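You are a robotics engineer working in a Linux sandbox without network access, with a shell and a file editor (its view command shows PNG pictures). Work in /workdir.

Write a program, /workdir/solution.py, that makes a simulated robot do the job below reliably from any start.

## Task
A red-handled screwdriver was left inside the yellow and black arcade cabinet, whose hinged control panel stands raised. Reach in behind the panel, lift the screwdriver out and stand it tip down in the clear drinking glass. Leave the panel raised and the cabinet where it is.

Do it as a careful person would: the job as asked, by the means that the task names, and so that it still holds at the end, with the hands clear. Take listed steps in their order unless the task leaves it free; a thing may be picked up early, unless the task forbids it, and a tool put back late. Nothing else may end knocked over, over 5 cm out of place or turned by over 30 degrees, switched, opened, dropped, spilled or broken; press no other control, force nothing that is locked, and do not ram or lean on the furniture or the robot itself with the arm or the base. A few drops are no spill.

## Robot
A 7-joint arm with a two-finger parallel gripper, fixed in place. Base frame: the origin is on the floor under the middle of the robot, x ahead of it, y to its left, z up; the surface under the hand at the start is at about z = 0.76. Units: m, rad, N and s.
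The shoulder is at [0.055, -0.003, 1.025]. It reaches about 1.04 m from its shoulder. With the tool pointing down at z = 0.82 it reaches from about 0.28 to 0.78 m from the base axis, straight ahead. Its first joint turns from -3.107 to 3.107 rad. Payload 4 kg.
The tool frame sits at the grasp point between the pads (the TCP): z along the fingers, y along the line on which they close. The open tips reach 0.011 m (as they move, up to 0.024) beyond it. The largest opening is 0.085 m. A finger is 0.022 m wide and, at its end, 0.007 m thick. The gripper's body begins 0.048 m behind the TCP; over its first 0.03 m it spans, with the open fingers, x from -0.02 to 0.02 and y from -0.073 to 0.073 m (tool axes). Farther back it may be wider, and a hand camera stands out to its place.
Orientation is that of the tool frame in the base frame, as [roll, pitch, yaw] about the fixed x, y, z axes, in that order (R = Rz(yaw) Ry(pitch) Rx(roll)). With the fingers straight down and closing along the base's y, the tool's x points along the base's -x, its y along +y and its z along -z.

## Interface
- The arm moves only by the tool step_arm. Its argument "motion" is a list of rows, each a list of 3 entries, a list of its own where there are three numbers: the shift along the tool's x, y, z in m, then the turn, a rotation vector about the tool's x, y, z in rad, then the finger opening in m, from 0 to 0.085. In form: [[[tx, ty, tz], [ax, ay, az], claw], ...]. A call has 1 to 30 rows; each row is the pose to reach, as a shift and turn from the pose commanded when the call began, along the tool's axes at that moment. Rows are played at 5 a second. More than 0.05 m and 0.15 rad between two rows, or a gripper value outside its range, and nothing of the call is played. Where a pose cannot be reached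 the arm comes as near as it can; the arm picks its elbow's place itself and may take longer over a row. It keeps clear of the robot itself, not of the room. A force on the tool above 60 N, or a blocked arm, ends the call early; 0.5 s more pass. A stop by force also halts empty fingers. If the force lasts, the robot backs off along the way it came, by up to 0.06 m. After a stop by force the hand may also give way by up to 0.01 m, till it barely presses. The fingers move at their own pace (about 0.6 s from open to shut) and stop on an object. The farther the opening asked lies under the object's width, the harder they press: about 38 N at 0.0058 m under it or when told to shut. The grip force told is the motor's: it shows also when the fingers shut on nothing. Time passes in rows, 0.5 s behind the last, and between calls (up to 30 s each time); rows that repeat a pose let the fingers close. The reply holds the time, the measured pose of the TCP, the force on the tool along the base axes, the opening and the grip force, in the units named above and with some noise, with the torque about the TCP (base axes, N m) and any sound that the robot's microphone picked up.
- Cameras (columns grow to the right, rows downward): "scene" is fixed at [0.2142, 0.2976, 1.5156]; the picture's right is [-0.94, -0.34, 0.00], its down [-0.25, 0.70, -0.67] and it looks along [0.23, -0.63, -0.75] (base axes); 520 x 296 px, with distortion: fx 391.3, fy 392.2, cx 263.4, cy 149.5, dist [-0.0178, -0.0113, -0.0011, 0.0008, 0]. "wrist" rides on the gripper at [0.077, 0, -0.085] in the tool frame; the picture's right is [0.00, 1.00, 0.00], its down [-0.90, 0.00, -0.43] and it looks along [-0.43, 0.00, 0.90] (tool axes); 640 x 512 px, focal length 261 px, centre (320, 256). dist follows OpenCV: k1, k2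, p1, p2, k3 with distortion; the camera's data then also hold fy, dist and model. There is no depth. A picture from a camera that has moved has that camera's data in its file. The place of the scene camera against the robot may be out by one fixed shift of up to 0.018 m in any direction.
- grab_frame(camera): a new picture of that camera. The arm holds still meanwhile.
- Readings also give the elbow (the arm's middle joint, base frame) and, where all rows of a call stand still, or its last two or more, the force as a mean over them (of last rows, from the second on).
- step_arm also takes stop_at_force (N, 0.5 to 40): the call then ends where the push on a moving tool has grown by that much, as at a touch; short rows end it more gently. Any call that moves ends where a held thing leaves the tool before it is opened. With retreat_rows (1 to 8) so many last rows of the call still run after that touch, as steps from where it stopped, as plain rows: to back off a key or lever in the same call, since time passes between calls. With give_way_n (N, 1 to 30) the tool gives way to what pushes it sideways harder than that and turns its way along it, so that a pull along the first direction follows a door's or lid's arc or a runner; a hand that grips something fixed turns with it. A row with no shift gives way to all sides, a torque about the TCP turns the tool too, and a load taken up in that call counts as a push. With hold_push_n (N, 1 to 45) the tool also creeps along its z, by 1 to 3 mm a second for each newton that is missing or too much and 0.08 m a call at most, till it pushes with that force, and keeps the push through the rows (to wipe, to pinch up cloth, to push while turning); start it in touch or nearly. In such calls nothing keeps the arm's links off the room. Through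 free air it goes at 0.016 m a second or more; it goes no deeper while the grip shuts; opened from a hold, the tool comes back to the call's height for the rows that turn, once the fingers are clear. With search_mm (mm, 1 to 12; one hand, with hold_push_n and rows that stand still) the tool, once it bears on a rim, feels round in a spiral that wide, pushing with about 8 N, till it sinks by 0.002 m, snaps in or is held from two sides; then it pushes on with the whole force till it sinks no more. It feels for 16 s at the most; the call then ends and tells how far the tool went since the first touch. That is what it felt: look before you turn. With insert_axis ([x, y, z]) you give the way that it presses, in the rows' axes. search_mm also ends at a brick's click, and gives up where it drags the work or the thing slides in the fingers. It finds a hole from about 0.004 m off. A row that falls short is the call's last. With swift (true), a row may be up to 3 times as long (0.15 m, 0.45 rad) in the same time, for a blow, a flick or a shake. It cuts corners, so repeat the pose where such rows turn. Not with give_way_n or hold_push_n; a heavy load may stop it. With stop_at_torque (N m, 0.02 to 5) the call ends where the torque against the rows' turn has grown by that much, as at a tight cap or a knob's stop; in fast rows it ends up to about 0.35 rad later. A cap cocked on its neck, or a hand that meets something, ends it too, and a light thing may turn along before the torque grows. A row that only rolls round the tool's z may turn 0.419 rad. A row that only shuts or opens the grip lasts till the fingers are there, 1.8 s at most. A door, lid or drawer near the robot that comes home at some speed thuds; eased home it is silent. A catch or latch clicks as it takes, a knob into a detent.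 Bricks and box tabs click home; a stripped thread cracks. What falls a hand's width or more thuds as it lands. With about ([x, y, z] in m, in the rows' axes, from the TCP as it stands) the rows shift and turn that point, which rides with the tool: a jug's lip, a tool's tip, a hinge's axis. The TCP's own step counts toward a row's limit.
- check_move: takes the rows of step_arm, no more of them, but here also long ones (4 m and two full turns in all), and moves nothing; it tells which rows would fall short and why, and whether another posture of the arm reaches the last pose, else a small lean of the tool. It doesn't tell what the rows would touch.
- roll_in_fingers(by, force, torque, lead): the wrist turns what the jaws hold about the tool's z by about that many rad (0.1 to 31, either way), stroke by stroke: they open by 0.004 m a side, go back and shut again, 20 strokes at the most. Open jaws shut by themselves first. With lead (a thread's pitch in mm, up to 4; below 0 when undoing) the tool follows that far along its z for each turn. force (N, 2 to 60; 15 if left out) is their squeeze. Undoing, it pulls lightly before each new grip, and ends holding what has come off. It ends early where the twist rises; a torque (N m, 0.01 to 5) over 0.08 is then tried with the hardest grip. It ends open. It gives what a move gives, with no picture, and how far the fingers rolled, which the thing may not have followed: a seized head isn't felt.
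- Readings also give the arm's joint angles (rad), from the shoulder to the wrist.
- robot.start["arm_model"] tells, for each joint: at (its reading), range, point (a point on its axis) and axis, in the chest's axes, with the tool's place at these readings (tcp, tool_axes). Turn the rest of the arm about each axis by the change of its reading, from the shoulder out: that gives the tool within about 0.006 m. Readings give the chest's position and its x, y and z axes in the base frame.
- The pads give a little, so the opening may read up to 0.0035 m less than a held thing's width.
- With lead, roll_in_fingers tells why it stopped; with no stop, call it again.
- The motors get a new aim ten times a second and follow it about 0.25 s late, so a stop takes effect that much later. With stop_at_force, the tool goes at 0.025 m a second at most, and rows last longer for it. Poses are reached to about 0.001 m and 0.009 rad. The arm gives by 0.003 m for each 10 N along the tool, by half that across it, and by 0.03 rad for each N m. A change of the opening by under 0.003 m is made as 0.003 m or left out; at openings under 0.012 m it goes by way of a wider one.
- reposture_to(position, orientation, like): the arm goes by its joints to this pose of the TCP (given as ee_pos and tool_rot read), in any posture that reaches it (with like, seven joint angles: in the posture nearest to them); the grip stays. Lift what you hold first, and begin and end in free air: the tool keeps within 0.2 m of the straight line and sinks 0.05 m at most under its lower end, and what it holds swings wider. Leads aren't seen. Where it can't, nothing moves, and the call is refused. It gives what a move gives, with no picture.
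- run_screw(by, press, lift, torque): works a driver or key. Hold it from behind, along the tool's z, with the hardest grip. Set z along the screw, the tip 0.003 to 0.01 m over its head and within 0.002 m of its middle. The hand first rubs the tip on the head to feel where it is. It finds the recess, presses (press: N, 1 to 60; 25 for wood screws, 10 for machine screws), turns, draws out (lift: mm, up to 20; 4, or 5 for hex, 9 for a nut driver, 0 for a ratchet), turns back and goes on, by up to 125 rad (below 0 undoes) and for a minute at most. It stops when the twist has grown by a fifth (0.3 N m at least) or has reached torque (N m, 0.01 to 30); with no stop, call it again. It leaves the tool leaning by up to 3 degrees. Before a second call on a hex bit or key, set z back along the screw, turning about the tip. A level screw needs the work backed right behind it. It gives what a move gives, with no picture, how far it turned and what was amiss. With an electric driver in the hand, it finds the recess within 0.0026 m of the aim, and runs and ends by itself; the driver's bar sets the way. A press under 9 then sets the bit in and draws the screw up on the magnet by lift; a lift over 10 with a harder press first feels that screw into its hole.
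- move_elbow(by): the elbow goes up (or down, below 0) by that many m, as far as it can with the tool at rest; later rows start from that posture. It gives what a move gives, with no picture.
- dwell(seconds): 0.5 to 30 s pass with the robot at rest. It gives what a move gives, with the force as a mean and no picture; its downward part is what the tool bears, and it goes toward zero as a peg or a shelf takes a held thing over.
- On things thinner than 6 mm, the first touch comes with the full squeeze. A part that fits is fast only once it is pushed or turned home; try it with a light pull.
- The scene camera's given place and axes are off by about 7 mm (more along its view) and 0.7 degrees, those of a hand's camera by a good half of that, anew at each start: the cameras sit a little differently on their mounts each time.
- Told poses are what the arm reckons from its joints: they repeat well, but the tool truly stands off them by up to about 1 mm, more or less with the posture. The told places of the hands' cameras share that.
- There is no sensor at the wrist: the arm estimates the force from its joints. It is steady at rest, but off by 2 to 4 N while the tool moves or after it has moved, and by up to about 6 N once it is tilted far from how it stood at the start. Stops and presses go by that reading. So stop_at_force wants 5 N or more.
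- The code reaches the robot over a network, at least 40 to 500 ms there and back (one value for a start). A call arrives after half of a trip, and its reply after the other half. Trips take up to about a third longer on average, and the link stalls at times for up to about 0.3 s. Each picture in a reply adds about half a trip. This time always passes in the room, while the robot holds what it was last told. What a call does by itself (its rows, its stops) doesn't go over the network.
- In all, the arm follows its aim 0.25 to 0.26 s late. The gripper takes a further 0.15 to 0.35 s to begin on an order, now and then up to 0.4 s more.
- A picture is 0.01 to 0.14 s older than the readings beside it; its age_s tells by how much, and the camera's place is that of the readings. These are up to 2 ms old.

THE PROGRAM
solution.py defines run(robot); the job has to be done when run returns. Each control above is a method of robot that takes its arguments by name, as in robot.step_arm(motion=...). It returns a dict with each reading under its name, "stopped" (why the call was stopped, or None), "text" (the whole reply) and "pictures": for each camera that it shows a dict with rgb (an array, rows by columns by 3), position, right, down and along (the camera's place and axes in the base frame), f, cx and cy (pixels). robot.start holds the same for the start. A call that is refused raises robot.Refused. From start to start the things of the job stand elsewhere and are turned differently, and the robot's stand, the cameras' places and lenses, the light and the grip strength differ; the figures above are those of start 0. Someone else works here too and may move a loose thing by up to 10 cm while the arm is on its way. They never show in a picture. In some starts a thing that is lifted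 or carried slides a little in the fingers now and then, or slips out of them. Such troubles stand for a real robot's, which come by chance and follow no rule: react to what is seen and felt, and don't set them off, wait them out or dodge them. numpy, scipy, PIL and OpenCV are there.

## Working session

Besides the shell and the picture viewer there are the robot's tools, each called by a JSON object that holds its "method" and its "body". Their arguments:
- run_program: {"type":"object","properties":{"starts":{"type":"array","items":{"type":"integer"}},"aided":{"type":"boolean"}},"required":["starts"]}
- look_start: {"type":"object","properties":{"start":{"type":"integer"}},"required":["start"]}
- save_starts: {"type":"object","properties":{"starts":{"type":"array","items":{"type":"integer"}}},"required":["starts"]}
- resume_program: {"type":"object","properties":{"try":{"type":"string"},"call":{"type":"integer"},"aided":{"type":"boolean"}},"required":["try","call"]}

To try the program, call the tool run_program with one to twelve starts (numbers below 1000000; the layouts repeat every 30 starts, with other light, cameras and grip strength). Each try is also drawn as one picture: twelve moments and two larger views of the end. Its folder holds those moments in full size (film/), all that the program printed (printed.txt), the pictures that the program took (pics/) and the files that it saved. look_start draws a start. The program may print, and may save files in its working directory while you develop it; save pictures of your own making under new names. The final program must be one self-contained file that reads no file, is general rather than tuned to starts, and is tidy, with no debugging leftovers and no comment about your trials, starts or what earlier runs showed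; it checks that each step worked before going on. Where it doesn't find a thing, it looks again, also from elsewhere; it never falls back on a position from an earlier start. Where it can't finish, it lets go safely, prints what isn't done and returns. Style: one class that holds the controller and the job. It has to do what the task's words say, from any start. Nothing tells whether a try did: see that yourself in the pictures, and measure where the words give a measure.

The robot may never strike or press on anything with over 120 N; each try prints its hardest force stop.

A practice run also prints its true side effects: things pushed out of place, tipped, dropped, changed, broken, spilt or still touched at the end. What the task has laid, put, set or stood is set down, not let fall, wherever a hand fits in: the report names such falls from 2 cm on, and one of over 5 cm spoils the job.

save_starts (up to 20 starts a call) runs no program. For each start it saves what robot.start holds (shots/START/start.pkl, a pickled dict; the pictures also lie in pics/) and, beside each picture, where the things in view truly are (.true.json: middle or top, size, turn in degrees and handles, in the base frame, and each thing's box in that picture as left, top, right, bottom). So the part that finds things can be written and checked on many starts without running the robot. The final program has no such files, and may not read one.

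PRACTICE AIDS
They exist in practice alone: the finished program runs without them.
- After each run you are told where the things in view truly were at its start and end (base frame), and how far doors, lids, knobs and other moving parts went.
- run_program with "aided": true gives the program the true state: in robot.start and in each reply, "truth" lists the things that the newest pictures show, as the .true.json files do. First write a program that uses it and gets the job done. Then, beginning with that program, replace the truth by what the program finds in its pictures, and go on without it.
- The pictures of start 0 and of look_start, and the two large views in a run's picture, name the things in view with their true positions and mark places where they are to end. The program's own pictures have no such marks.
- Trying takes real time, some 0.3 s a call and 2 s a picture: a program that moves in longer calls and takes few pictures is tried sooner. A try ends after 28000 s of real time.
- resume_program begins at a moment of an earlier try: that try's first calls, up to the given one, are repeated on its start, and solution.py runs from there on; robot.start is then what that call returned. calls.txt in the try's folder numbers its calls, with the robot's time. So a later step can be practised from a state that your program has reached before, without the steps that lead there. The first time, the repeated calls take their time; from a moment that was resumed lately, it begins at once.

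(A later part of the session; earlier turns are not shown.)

View /workdir/dev/m.png

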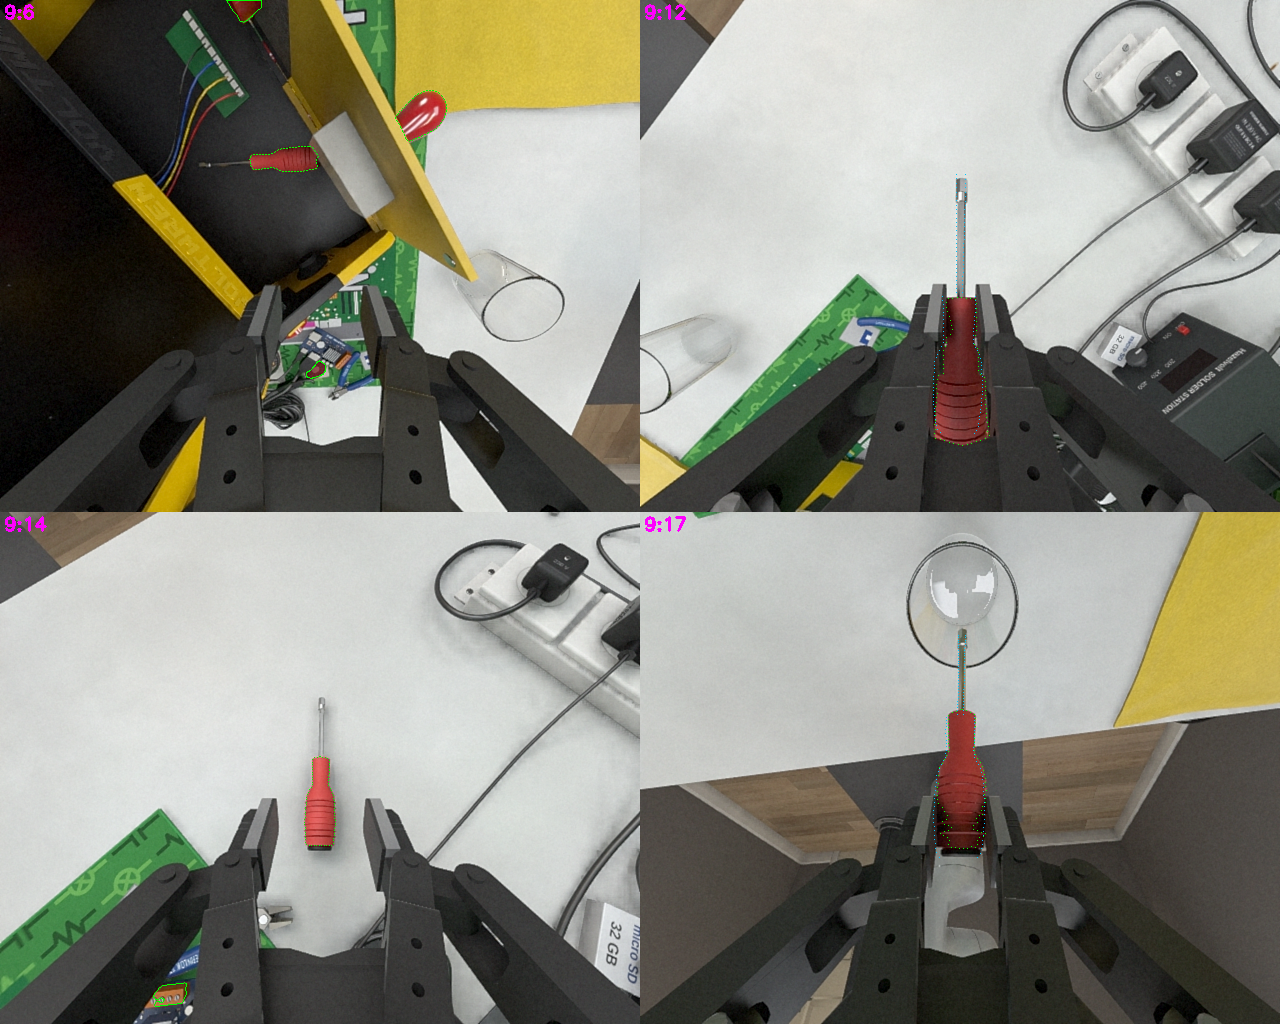

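{"method": "run_program", "body": {"starts": [12,27,25,4], "aided": true}}

```text
start 12: the program ran to its end; ended at 370 s after 135 calls; force stops 0; side effects: none; picture: runs/010_start12/film.png
truly, at the start (base frame, m): red nut driver middle [0.661, -0.536, 0.793], turned -90.0 degrees; beaker top [0.318, -0.431, 0.772], turned -12.0 degrees; nippers handle middle [0.553, -0.183, 0.767], turned to -0.0 degrees (shut 0.0, open 14.0); blue nippers middle [0.582, -0.192, 0.767], turned -129.0 degrees; circuit board middle [0.609, -0.252, 0.769], turned -38.0 degrees; coin button middle [0.628, -0.38, 0.875], slid to -0.0 (shut 0.0, open 0.003); video plug middle [0.641, -0.225, 0.768], turned -38.0 degrees; board power plug middle [0.652, -0.241, 0.767], turned -38.0 degrees; board power lead middle [0.68, -0.196, 0.777]; inline switch box middle [0.675, -0.179, 0.768], turned 23.0 degrees; board supply cord middle [0.671, -0.021, 0.774]; barrel plug middle [0.669, -0.283, 0.767], turned -139.0 degrees; rinsing glass middle [0.318, -0.431, 0.806], turned -12.0 degrees; arcade power cord middle [0.742, -0.121, 0.777]; thin white cable middle [0.768, -0.321, 0.865]; blue-tied video cable middle [0.75, -0.122, 0.776], turned 176.0 degrees
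truly, at the end (base frame, m): red nut driver middle [0.311, -0.429, 0.829], turned 25.0 degrees; beaker top [0.318, -0.431, 0.772], turned -12.0 degrees; rinsing glass middle [0.318, -0.431, 0.806], turned -12.0 degrees; joystick middle [0.526, -0.555, 0.888], turned to -0.9 degrees (shut 0.0, open -12.0); arcade control panel middle [0.601, -0.601, 0.893], turned to 75.0 degrees (shut 0.0, open 75.0); microfibre cloth middle [0.352, -0.723, 0.763], its own corners [[0.187, -0.553, 0.763], [0.185, -0.877, 0.764], [0.508, -0.885, 0.765], [0.51, -0.562, 0.767]], 100% lying open; y button middle [0.609, -0.648, 0.914], slid to -0.0 (shut 0.0, open 0.003); nippers handle middle [0.553, -0.183, 0.767], turned to -0.0 degrees (shut 0.0, open 14.0); circuit board middle [0.609, -0.252, 0.769], turned -38.0 degrees; blue nippers middle [0.582, -0.192, 0.767], turned -129.0 degrees; x button middle [0.628, -0.681, 0.918], slid to -0.0 (shut 0.0, open 0.003); a button middle [0.634, -0.679, 0.881], slid to -0.0 (shut 0.0, open 0.003)
truly, parts that move: nippers handle turns from 0 (shut) to 14 (open) degrees: -0 at the start, -0 to -0 on the way, -0 at the end; coin button slides from 0 (shut) to 3 (open) mm: -0 at the start, -0 to -0 on the way, -0 at the end; joystick turns from 0 (shut) to -12 (open) degrees: -0.9 at the start, -0.9 to -0.9 on the way, -0.9 at the end; arcade control panel turns from 0 (shut) to 75 (open) degrees: 75 at the start, 75 to 75 on the way, 75 at the end; y button slides from 0 (shut) to 3 (open) mm: -0 at the start, -0 to -0 on the way, -0 at the end; b button slides from 0 (shut) to 3 (open) mm: -0 at the start, -0 to -0 on the way, -0 at the end; x button slides from 0 (shut) to 3 (open) mm: -0 at the start, -0 to -0 on the way, -0 at the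 end; a button slides from 0 (shut) to 3 (open) mm: -0 at the start, -0 to -0 on the way, -0 at the end
The screwdriver stands tip down in the glass.

start 27: the program ran to its end; ended at 97 s after 26 calls; force stops 0; side effects: none; picture: runs/010_start27/film.png
truly, at the start (base frame, m): red nut driver middle [0.775, 0.442, 0.793], turned -45.0 degrees; beaker top [0.549, 0.307, 0.772], turned -110.0 degrees; rinsing glass middle [0.549, 0.307, 0.806], turned -110.0 degrees; joystick middle [0.694, 0.333, 0.888], turned to -0.9 degrees (shut 0.0, open -12.0); arcade control panel middle [0.779, 0.354, 0.893], turned to 75.0 degrees (shut 0.0, open 75.0); coin button middle [0.642, 0.529, 0.875], slid to -0.0 (shut 0.0, open 0.003); microfibre cloth middle [0.69, 0.092, 0.763], its own corners [[0.453, 0.095, 0.763], [0.681, -0.135, 0.764], [0.915, 0.087, 0.765], [0.688, 0.317, 0.767]], 100% lying open
truly, at the end (base frame, m): red nut driver middle [0.775, 0.442, 0.793], turned -45.0 degrees; beaker top [0.549, 0.307, 0.772], turned -110.0 degrees
truly, parts that move: joystick turns from 0 (shut) to -12 (open) degrees: -0.9 at the start, -0.9 to -0.9 on the way, -0.9 at the end; arcade control panel turns from 0 (shut) to 75 (open) degrees: 75 at the start, 75 to 75 on the way, 75 at the end; coin button slides from 0 (shut) to 3 (open) mm: -0 at the start, -0 to -0 on the way, -0 at the end; y button slides from 0 (shut) to 3 (open) mm: -0 at the start, -0 to -0 on the way, -0 at the end; x button slides from 0 (shut) to 3 (open) mm: -0 at the start, -0 to -0 on the way, -0 at the end; b button slides from 0 (shut) to 3 (open) mm: -0 at the start, -0 to -0 on the way, -0 at the end; a button slides from 0 (shut) to 3 (open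) mm: -0 at the start, -0 to -0 on the way, -0 at the end; l button slides from 0 (shut) to 3 (open) mm: -0 at the start, -0 to -0 on the way, -0 at the end
Not done: the cabinet was not found.

start 25: the program ran to its end; ended at 87 s after 41 calls; force stops 0; side effects: none; picture: runs/010_start25/film.png
truly, at the start (base frame, m): red nut driver middle [0.186, 0.711, 0.793], turned 0.0 degrees; beaker top [0.018, 0.365, 0.772], turned 49.0 degrees; rinsing glass middle [0.018, 0.365, 0.806], turned 49.0 degrees; nippers handle middle [-0.167, 0.603, 0.767], turned to -0.0 degrees (shut 0.0, open 14.0); coin button middle [0.03, 0.679, 0.875], slid to -0.0 (shut 0.0, open 0.003); blue nippers middle [-0.158, 0.632, 0.767], turned -39.0 degrees; circuit board middle [-0.098, 0.659, 0.769], turned 52.0 degrees
truly, at the end (base frame, m): red nut driver middle [0.186, 0.711, 0.793], turned 0.0 degrees; beaker top [0.018, 0.365, 0.772], turned 49.0 degrees; microfibre cloth middle [0.373, 0.403, 0.763], its own corners [[0.203, 0.238, 0.763], [0.527, 0.235, 0.764], [0.535, 0.558, 0.765], [0.212, 0.56, 0.767]], 100% lying open; y button middle [0.298, 0.66, 0.914], slid to -0.0 (shut 0.0, open 0.003); x button middle [0.331, 0.678, 0.918], slid to -0.0 (shut 0.0, open 0.003); task lamp switch middle [0.562, 0.546, 0.788], slid to 0.0 (shut 0.0, open 0.007); joystick middle [0.205, 0.576, 0.888], turned to -0.9 degrees (shut 0.0, open -12.0); l button middle [0.363, 0.698, 0.91], slid to -0.0 (shut 0.0, open 0.003); b button middle [0.296, 0.666, 0.876], slid to -0.0 (shut 0.0, open 0.003); arcade control panel middle [0.251, 0.651, 0.893], turned to 75.0 degrees (shut 0.0, open 75.0); a button middle [0.329, 0.684, 0.881], slid to -0.0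 (shut 0.0, open 0.003); r button middle [0.361, 0.704, 0.872], slid to -0.0 (shut 0.0, open 0.003); select button middle [0.275, 0.675, 0.811], slid to -0.0 (shut 0.0, open 0.003); start button middle [0.226, 0.646, 0.811], slid to -0.0 (shut 0.0, open 0.003)
truly, parts that move: nippers handle turns from 0 (shut) to 14 (open) degrees: -0 at the start, -0 to -0 on the way, -0 at the end; coin button slides from 0 (shut) to 3 (open) mm: -0 at the start, -0 to -0 on the way, -0 at the end; joystick turns from 0 (shut) to -12 (open) degrees: -0.9 at the start, -0.9 to -0.9 on the way, -0.9 at the end; arcade control panel turns from 0 (shut) to 75 (open) degrees: 75 at the start, 75 to 75 on the way, 75 at the end; y button slides from 0 (shut) to 3 (open) mm: -0 at the start, -0 to -0 on the way, -0 at the end; x button slides from 0 (shut) to 3 (open) mm: -0 at the start, -0 to -0 on the way, -0 at the end; a button slides from 0 (shut) to 3 (open) mm: -0 at the start, -0 to -0 on the way, -0 at the end; l button slides from 0 (shut) to 3 (open) mm: -0 at the start, -0 to -0 on the way, -0 at the end
Not done: the glass was not found.

start 4: the program ran to its end; ended at 161 s after 65 calls; force stops 0; side effects: none; picture: runs/010_start4/film.png
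truly, at the start (base frame, m): red nut driver middle [0.661, -0.236, 0.793], turned -90.0 degrees; beaker top [0.392, -0.098, 0.772], turned 27.0 degrees; nippers handle middle [0.553, 0.117, 0.767], turned to -0.0 degrees (shut 0.0, open 14.0); blue nippers middle [0.582, 0.108, 0.767], turned -129.0 degrees; circuit board middle [0.609, 0.048, 0.769], turned -38.0 degrees; video plug middle [0.641, 0.075, 0.768], turned -38.0 degrees; board power lead middle [0.68, 0.104, 0.777]; inline switch box middle [0.675, 0.121, 0.768], turned 23.0 degrees; board power plug middle [0.652, 0.059, 0.767], turned -38.0 degrees; braided jack plug middle [0.7, 0.179, 0.77], turned 70.0 degrees; coin button middle [0.629, -0.08, 0.875], slid to -0.0 (shut 0.0, open 0.003); board supply cord middle [0.672, 0.279, 0.774]; screen link lead middle [0.736, -0.036, 0.988]; barrel plug middle [0.669, 0.017, 0.767], turned -139.0 degrees; arcade power cord middle [0.742, 0.179, 0.777]; blue-tied video cable middle [0.75, 0.178, 0.776], turned 176.0 degrees
truly, at the end (base frame, m): red nut driver middle [0.385, -0.096, 0.83], turned -94.0 degrees; beaker top [0.392, -0.098, 0.772], turned 27.0 degrees; rinsing glass middle [0.392, -0.098, 0.806], turned 27.0 degrees; joystick middle [0.526, -0.255, 0.888], turned to -0.9 degrees (shut 0.0, open -12.0); coin button middle [0.629, -0.08, 0.875], slid to -0.0 (shut 0.0, open 0.003); arcade control panel middle [0.601, -0.301, 0.893], turned to 75.0 degrees (shut 0.0, open 75.0); circuit board middle [0.609, 0.048, 0.769], turned -38.0 degrees; nippers handle middle [0.553, 0.117, 0.767], turned to -0.0 degrees (shut 0.0, open 14.0); blue nippers middle [0.582, 0.108, 0.767], turned -129.0 degrees; screen link lead middle [0.736, -0.036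, 0.988]; video plug middle [0.641, 0.075, 0.768], turned -38.0 degrees; barrel plug middle [0.669, 0.017, 0.767], turned -139.0 degrees; board power plug middle [0.652, 0.059, 0.767], turned -38.0 degrees; microfibre cloth middle [0.352, -0.423, 0.763], its own corners [[0.188, -0.253, 0.763], [0.185, -0.577, 0.764], [0.508, -0.585, 0.765], [0.51, -0.262, 0.767]], 100% lying open; arcade cabinet middle [0.709, -0.247, 0.959], turned -60.0 degrees; board power lead middle [0.68, 0.104, 0.777]
truly, parts that move: nippers handle turns from 0 (shut) to 14 (open) degrees: -0 at the start, -0 to -0 on the way, -0 at the end; coin button slides from 0 (shut) to 3 (open) mm: -0 at the start, -0 to -0 on the way, -0 at the end; joystick turns from 0 (shut) to -12 (open) degrees: -0.9 at the start, -0.9 to -0.9 on the way, -0.9 at the end; arcade control panel turns from 0 (shut) to 75 (open) degrees: 75 at the start, 75 to 75 on the way, 75 at the end; y button slides from 0 (shut) to 3 (open) mm: -0 at the start, -0 to -0 on the way, -0 at the end; x button slides from 0 (shut) to 3 (open) mm: -0 at the start, -0 to -0 on the way, -0 at the end; b button slides from 0 (shut) to 3 (open) mm: -0 at the start, -0 to -0 on the way, -0 at the end; a button slides from 0 (shut) to 3 (open) mm: -0 at the start, -0 to -0 on the way, -0 at the end
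The screwdriver stands tip down in the glass.
```

```bash
cd /workdir && ls && ls runs | tail -20 && wc -l dev/job.py && sed -n 1,330p dev/job.py
```

```text
dev
pics
runs
shots
solution.py
start0
002_start1
004_start0
005_start0
006_start0
007_start0
008_start0
009_start0
010_start12
010_start25
010_start27
010_start4
952 dev/job.py
"""Lift the screwdriver out of the arcade cabinet and stand it tip down in the glass.

Behind the raised panel the hand can only pinch the screwdriver by its neck, and from that
hold the tip cannot reach the bottom of the glass. So the screwdriver is laid on the table
and taken again by the end of its handle.

Units are m and rad. A pose is (position, rotation matrix); a screwdriver is (rear end, unit
vector to the tip). Cabinet coordinates are u (inward from the panel's hinge), v (to the left
along the hinge) and the height z.
"""
from functools import lru_cache

import cv2
import numpy as np
from numpy.linalg import norm
from scipy import ndimage, optimize
from scipy.spatial.transform import Rotation

UP = np.array([0.0, 0.0, 1.0])
TABLE = 0.76
FAR = 0.06  # clearances beyond this are all alike

# The robot.
SHOULDER = np.array([0.06, 0.0, 1.025])
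UPPER_ARM, FOREARM, WRIST, REACH = 0.4208, 0.3143, 0.3095, 0.729
MAST = np.array([-0.06, 0.17])
PAD, WIDEST = 0.011, 0.085  # half the width of a finger; largest opening
LENS = np.array([0.077, 0.0, -0.0855])
LENS_AXES = np.array([[0, -0.9026, -0.4305], [1, 0, 0], [0, -0.4305, 0.9026]])
FINGER_ROW = 278  # the fingers hide the wrist picture below this row

# The screwdriver: radius along its length, from the rear end.
LENGTH, RED_FROM, RED_TO, BELLY, SLOPE = 0.134, 0.003, 0.074, 0.024, 0.05
PROFILE = np.array([(0, 0.009), (0.003, 0.0108), (0.012, 0.012), (0.022, 0.0126), (0.032, 0.0123),
                    (0.04, 0.0118), (0.045, 0.0103), (0.05, 0.0077), (0.055, 0.0073), (0.065, 0.0079),
                    (0.074, 0.008), (0.0741, 0.0015), (0.134, 0.0022)]).T
SHRINK = 0.35  # pixels by which its red outline lies inside the true one
HANDLE_HOLD = 0.018
HOLDS = {HANDLE_HOLD: 0.0, 0.062: 0.001, 0.069: 0.001, 0.09: 0.002}  # place: clearance it costs

# The glass.
RIM_HEIGHT, RIM_RADIUS, GLASS_BOTTOM = TABLE + 0.092, 0.0385, TABLE + 0.012

# The cabinet's solids: an outline in (u, z) and its extent in v.
CABINET_FLOOR = 0.783
WALL = [(-0.008, 0.76), (-0.008, 0.836), (0.002, 0.843), (0.057, 0.866), (0.11, 0.888),
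        (0.128, 0.903), (0.14, 0.988), (0.155, 1.078), (0.128, 1.1), (0.122, 1.157),
        (0.223, 1.157), (0.223, 0.76)]
LATCH = [(0.112, 0.874), (0.13, 0.882), (0.13, 0.86), (0.112, 0.86)]
SPEAKER = [(0.068, 0.79), (0.068, 0.83), (0.108, 0.83), (0.108, 0.79)]
SOLIDS = [
    ([(-0.003, 0.822), (-0.0257, 0.9645), (-0.0306, 0.9636), (-0.008, 0.821)], -0.163, 0.163),  # panel
    ([(0.0042, 0.9246), (0.0121, 0.8769), (-0.011, 0.873), (-0.019, 0.921)], 0.054, 0.1142),  # its switch box
    ([(-0.025, 0.91), (-0.082, 0.903), (-0.078, 0.873), (-0.015, 0.88)], 0.068, 0.1),  # joystick
    ([(-0.002, 0.934), (0.01, 0.862), (-0.026, 0.856), (-0.038, 0.928)], -0.128, -0.022),  # buttons
    ([(0.008, 0.76), (0.008, 0.822), (-0.012, 0.822), (-0.012, 0.76)], -0.165, 0.165),  # front board
    ([(0.1287, 0.8827), (0.1335, 0.9133), (0.159, 1.075), (0.131, 1.103), (0.13, 1.155),
      (0.223, 1.155), (0.223, 0.8827)], -0.165, 0.165),  # screen and marquee
    (WALL, 0.1635, 0.1775), (WALL, -0.1775, -0.1635),
    (LATCH, 0.142, 0.165), (LATCH, -0.165, -0.142),
    (SPEAKER, 0.146, 0.165), (SPEAKER, -0.165, -0.146)]
FIELD_LOW, FIELD_HIGH, FIELD_STEP = np.array([-0.15, -0.24, 0.74]), np.array([0.29, 0.24, 1.22]), 0.002

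# Its paint. Faces across it: (u, z) to (u, z), extent in v, yellow or black.
PAINTED_FACES = [
    ((-0.01, 0.83), (-0.029, 0.955), 0.008, 0.042, True), ((-0.027, 0.942), (-0.029, 0.957), 0.05, 0.155, True),
    ((-0.014, 0.86), (-0.023, 0.915), 0.07, 0.13, False), ((-0.01, 0.83), (-0.029, 0.955), -0.155, -0.01, False),
    ((-0.024, 0.955), (-0.006, 0.84), 0.008, 0.045, True), ((-0.024, 0.955), (-0.006, 0.84), 0.125, 0.155, True),
    ((-0.024, 0.955), (-0.006, 0.84), -0.155, -0.01, False), ((0.138, 0.925), (0.157, 1.05), -0.135, 0.135, False),
    ((0.131, 0.893), (0.133, 0.903), 0.008, 0.155, True), ((0.131, 0.893), (0.133, 0.903), -0.155, -0.008, False),
    ((0.137, 0.92), (0.157, 1.05), 0.155, 0.155, True), ((0.06, 0.783), (0.115, 0.783), 0.06, 0.14, False),
    ((0.145, 1.155), (0.185, 1.155), 0.008, 0.155, True), ((0.145, 1.155), (0.185, 1.155), -0.155, -0.008, False),
    ((0.01, 0.845), (0.052, 0.863), 0.171, 0.171, True), ((0.068, 0.87), (0.11, 0.888), 0.171, 0.171, False)]
# Patches on both side walls: extent in u, extent in z, yellow or black.
PAINTED_SIDES = [
    (0.11, 0.21, 0.78, 0.803, True), (0.015, 0.05, 0.812, 0.838, True), (0.19, 0.215, 0.81, 0.84, True),
    (0.16, 0.21, 1.013, 1.027, True), (0.15, 0.19, 0.905, 0.95, True), (0.15, 0.215, 0.862, 0.875, False),
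    (0.175, 0.215, 0.978, 0.99, False), (0.16, 0.215, 1.052, 1.062, False), (0.065, 0.095, 0.855, 0.868, False)]
# Straight edges of the yellow paint: from, to, and the direction in which the yellow lies.
PANEL_EDGES = [
    ((-0.0306, 0.008, 0.9636), (-0.0306, 0.155, 0.9636), (1, 0, 0)),
    ((-0.0257, 0.008, 0.9645), (-0.0257, 0.155, 0.9645), (-1, 0, 0)),
    ((-0.0058, -0.0005, 0.8405), (-0.0246, -0.0005, 0.9578), (0, 1, 0)),
    ((-0.0107, 0.1625, 0.871), (-0.0246, 0.1625, 0.9578), (0, -1, 0))]
BODY_EDGES = [
    ((0.1287, 0.01, 0.8827), (0.1287, 0.135, 0.8827), (0, 0, 1)),
    ((0.1355, 0.008, 0.9133), (0.1355, 0.135, 0.9133), (-1, 0, -1)),
    ((0.1294, -0.0005, 0.8864), (0.1341, -0.0005, 0.9096), (0, 1, 0)),
    ((0.1373, 0.1459, 0.925), (0.158, 0.1459, 1.057), (0, 1, 0)),
    ((0.0081, 0.008, 0.8216), (0.0081, 0.045, 0.8216), (-1, 0, 0)),
    ((0.0119, 0.1775, 0.8435), (0.0512, 0.1775, 0.8621), (0, -1, 0)),
    ((0.0119, -0.1775, 0.8435), (0.0512, -0.1775, 0.8621), (0, 1, 0)),
    ((0.0574, 0.167, 0.8651), (0.0574, 0.174, 0.8651), (-1, 0, 0)),
    ((0.0574, -0.167, 0.8651), (0.0574, -0.174, 0.8651), (-1, 0, 0))]

MAP_STEP = 0.005
MAP = np.stack(np.mgrid[-1:1:MAP_STEP, -1:1:MAP_STEP], axis=-1)  # cells of the table's plane


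# ---------------------------------------------------------------------------------- geometry

def unit(v):
    return v / norm(v, axis=-1, keepdims=True)


def turn(rotvec):
    return Rotation.from_rotvec(rotvec).as_matrix()


def rotvec(matrix):
    return Rotation.from_matrix(matrix).as_rotvec()


def azimuth(v):
    return np.arctan2(v[1], v[0])


def level(angle):
    """The horizontal unit vector of that azimuth."""
    return np.array([np.cos(angle), np.sin(angle), 0.0])


def attitude(angles):
    """Tool axes for (heading of its x, roll about that, pitch); straight down for no roll and pitch."""
    return Rotation.from_euler("ZXY", np.multiply(angles, [1, 1, -1])).as_matrix() * [1, -1, -1]


def triad(first, second):
    """Right-handed axes that start with one vector and have another in their first two's plane."""
    third = unit(np.cross(first, second))
    return np.column_stack([first, np.cross(third, first), third])


def span(a, b, step):
    """Evenly spaced points from a to b."""
    return np.linspace(a, b, int(np.ceil(norm(np.subtract(b, a)) / step)) + 1)


def on_plane(xy, height):
    return np.concatenate([xy, np.full_like(xy[..., :1], height)], axis=-1)


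def both(a, b):
    """Signed distance to where two shapes at right angles overlap, from the distances to each."""
    return np.hypot(np.maximum(a, 0), np.maximum(b, 0)) + np.minimum(np.maximum(a, b), 0)


def cabinet_field():
    """Signed distance to the cabinet on a grid in its own coordinates."""
    u, v, z = (np.arange(a, b, FIELD_STEP, dtype=np.float32) for a, b in zip(FIELD_LOW, FIELD_HIGH))
    field = np.full((len(u), len(v), len(z)), FAR, np.float32)
    for outline, v0, v1 in SOLIDS:
        outline = np.float32(outline) * 1000
        flat = np.float32([[-cv2.pointPolygonTest(outline, (a, b), True) for b in (1000 * z).tolist()]
                           for a in (1000 * u).tolist()]) / 1000
        np.minimum(field, both(flat[:, None], np.maximum(v0 - v, v - v1)[:, None]), out=field)
    return field


def cabinet_paint():
    """Points on the cabinet, their outward normals and whether they are yellow."""
    rows = [(u, v, z, a[1] - b[1], 0, b[0] - a[0], yellow) for a, b, v0, v1, yellow in PAINTED_FACES
            for u, z in span(a, b, 0.025) for v in span(v0, v1, 0.025)]
    rows += [(u, side * 0.1775, z, 0, side, 0, yellow) for u0, u1, z0, z1, yellow in PAINTED_SIDES
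             for u in span(u0, u1, 0.025) for z in span(z0, z1, 0.025) for side in (1, -1)]
    rows = np.array(rows)
    return rows[:, :3], unit(rows[:, 3:6]), rows[:, 6] > 0


def radius(s):
    return np.interp(s, *PROFILE)


def driver_distance(points, driver, first=0.0, last=LENGTH):
    """Signed distance to the screwdriver, or to a stretch of it."""
    rear, axis = driver
    s = (points - rear) @ axis
    across = norm(points - rear - s[..., None] * axis, axis=-1)
    return both(across - radius(np.clip(s, first, last)), np.maximum(first - s, s - last))


def driver_points(driver):
    """Points on the surface of the screwdriver."""
    rear, axis = driver
    s = span(0, LENGTH, 0.005)[:, None, None]
    angles = np.arange(12) * np.pi / 6
    ring = np.column_stack([np.cos(angles), np.sin(angles)]) @ triad(axis, np.roll(axis, 1) - 0.1)[:, 1:].T
    return (rear + s * axis + radius(s) * ring).reshape(-1, 3)


def finger_tip(claw):
    """How far the fingers reach beyond the TCP."""
    return np.interp(claw, [0.024, 0.045, 0.065, WIDEST], [0.024, 0.022, 0.0175, 0.011])


@lru_cache(maxsize=None)
def hand_points(opening):
    """Points on the hand and wrist in tool coordinates. The opening and the outlines are in mm."""
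    def slab(outline, half, across):
        ring = np.vstack([span(a, b, 4)[:-1] for a, b in zip(outline, outline[1:] + outline[:1])])
        return np.vstack([np.insert(ring, across, t, axis=1) for t in span(-half, half, 8)])

    y, z = opening / 2, 1000 * finger_tip(opening / 1000)
    knuckle = [np.interp(opening, [0, 24, 45, 85], k) for k in ([63, 66, 68, 69.5], [-62, -68, -75, -87])]
    finger = np.vstack([
        slab([(y, z), (y + 7, z), (y + 13.5, z - 6), (y + 13.5, z - 38), (y, z - 38)], 11, 0),
        slab([(y + 13.5, z - 38), (y + 30, z - 44), (y + 32.5, z - 49), knuckle,
              np.subtract(knuckle, 6), (40, -88)], 14, 0),
        slab([(y + 3, z - 45), (y + 14, z - 50), (24, -76), (8, -76)], 19.5, 0)])
    wrist = [(r * np.cos(a), r * np.sin(a), -depth) for a in np.arange(36) * np.pi / 18
             for r, depths in ((37.5, range(101, 245, 8)), (48, range(250, 360, 15))) for depth in depths]
    return np.vstack([
        finger, finger * [1, -1, 1], wrist,
        slab([(-20, -48), (20, -48), (42.5, -83), (37, -101), (-37, -101), (-42.5, -83)], 15, 0),
        slab([(-57, -82), (-33, -82), (-33, -118), (-57, -118)], 17, 1),
        slab([(99, -104), (89, -83), (66, -93), (76, -114)], 13, 1),
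        slab([(37, -117), (70, -102), (74, -111), (37, -127)], 5, 1),
        slab([(37, -141), (80, -141), (80, -166), (37, -166)], 45, 1)]) / 1000


def posture(pose):
    """With the elbow up: shoulder-to-wrist vector, bend of the wrist and angle of the last joint."""
    position, axes = pose
    arm = position - WRIST * axes[:, 2] - SHOULDER
    cosine = (arm @ arm + FOREARM ** 2 - UPPER_ARM ** 2) / (2 * norm(arm) * FOREARM)
    rise = np.arcsin(arm[2] / norm(arm)) - np.arccos(np.clip(cosine, -1, 1))
    forearm = (np.cos(rise) * level(azimuth(arm)) + np.sin(rise) * UP) @ axes
    return arm, np.arccos(np.clip(forearm[2], -1, 1)), azimuth(forearm)


def strain(pose):
    """Roughly by how much a pose lies outside those that the arm takes with ease."""
    arm, bend, roll = posture(pose)
    mast = norm(np.linspace(SHOULDER, [SHOULDER + arm, pose[0]][0], 8)[:, :2] - MAST, axis=1).min()
    return np.maximum(0, [norm(arm) - REACH, 0.29 - norm(arm), 0.22 - norm(arm[:2]), 0.1 * (0.11 - mast),
                          0.05 * (0.35 - bend), 0.05 * (bend - 1.9), 0.05 * (abs(roll) - 2.4)]).sum()


def to_polar(pose, last_joint):
    """A pose as (azimuth, radius, height, roll, tilt vector) about the arm's first axis."""
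    position, axes = pose[0] - SHOULDER, pose[1]
    axes = turn(-azimuth(position) * UP) @ axes
    normal = np.cross(axes[:, 2], UP)
    tilt = normal / (norm(normal) + 1e-12) * np.arctan2(norm(normal), -axes[2, 2])
    roll = azimuth(turn(-tilt) @ axes[:, 0])
    roll += 2 * np.pi * round((last_joint - roll) / (2 * np.pi))
    return np.r_[azimuth(position), norm(position[:2]), pose[0][2], roll, tilt]


def from_polar(polar):
    """The pose back from to_polar, drawn in where the arm would not reach it."""
    outward = level(polar[0])
    axes = turn(polar[0] * UP) @ turn(polar[4:]) @ attitude([polar[3], 0, 0])
    position = on_plane(SHOULDER[:2], polar[2]) + polar[1] * outward
    arm = position - WRIST * axes[:, 2] - SHOULDER
    excess = max(0.0, norm(arm) - REACH - 0.002)
    return position - outward * excess * norm(arm) / max(arm @ outward, 0.1), axes


def raised(pose, by):
    return pose[0] + by * UP, pose[1]


def sample(image, pixels):
    """The image's values at (column, row) places; 0 outside it."""
    return ndimage.map_coordinates(image, [pixels[..., 1], pixels[..., 0]], order=1)


class ScrewdriverJob:
    """The controller and the job. A step that cannot be done raises RuntimeError."""

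    def __init__(self, robot):
        self.robot = robot
        self.state = robot.start
        self.pose = self.measured_pose()
        self.claw = min(self.state["opening"], WIDEST)
        self.field = cabinet_field()
        self.mount = np.zeros(6)  # how the wrist camera truly sits: shift and turn
        self.cabinet = None  # x, y and z of its origin, and its heading
        self.glass = None  # x and y of its middle
        self.held = None  # the screwdriver in tool coordinates
        self.bare = np.zeros(MAP.shape[:2], bool)  # where the table was seen to be bare

    # ------------------------------------------------------------------------------ moving

    def measured_pose(self):
        return np.array(self.state["ee_pos"]), Rotation.from_euler("xyz", self.state["tool_rot"]).as_matrix()

    def follow(self, poses, guard=None):
        """Move through the poses, with guard stopping at that force. Tell whether the last was reached."""
        steps = []
        for (p0, r0), (p1, r1) in zip([self.pose] + poses, poses):
            spin = rotvec(r0.T @ r1)
            count = int(max(norm(p1 - p0) / 0.04, norm(spin) / 0.12)) + 1
            steps += [(p0 + t * (p1 - p0), r0 @ turn(t * spin)) for t in np.arange(1, count + 1) / count]
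        for first in range(0, len(steps), 24):
            part, (p0, r0) = steps[first:first + 24], self.pose
            rows = [[((p - p0) @ r0).tolist(), rotvec(r0.T @ r).tolist(), self.claw] for p, r in part]
            self.state = self.robot.step_arm(motion=rows + rows[-1:], **({"stop_at_force": guard} if guard else {}))
            (p0, r0), (p1, r1) = part[-1], self.measured_pose()
            spin = rotvec(r0.T @ r1)
            if self.state["stopped"] or norm(p1 - p0) > 0.006 or norm(spin) > 0.04:
                self.pose = p1, r1
                return False
            self.pose = (p0 + p1) / 2, r0 @ turn(spin / 2)
        return True

    def set_claw(self, opening):
        self.claw = float(min(opening, WIDEST))
        for _ in range(2):
            self.state = self.robot.step_arm(motion=[[[0, 0, 0], [0, 0, 0], self.claw]])

    def body(self, claw=None):
        """Points on the hand and what it holds, in tool coordinates."""
        hand = hand_points(round(1000 * min(self.state["opening"] if claw is None else claw, WIDEST)))
        return hand if self.held is None else np.vstack([hand, driver_points(self.held)])

    def in_cabinet(self, points):
        return (points - self.cabinet[:3]) @ turn(self.cabinet[3] * UP)

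    def from_cabinet(self, points, cabinet=None):
        cabinet = self.cabinet if cabinet is None else cabinet
        return np.asarray(points) @ turn(-cabinet[3] * UP) + cabinet[:3]

    def distance(self, points):
        """Distance of points from the cabinet and the glass."""
        result = np.full(points.shape[:-1], FAR)
        if self.cabinet is not None:
            cells = np.moveaxis((self.in_cabinet(points) - FIELD_LOW) / FIELD_STEP, -1, 0)
            result = ndimage.map_coordinates(self.field, cells, float, order=1, cval=FAR)
```

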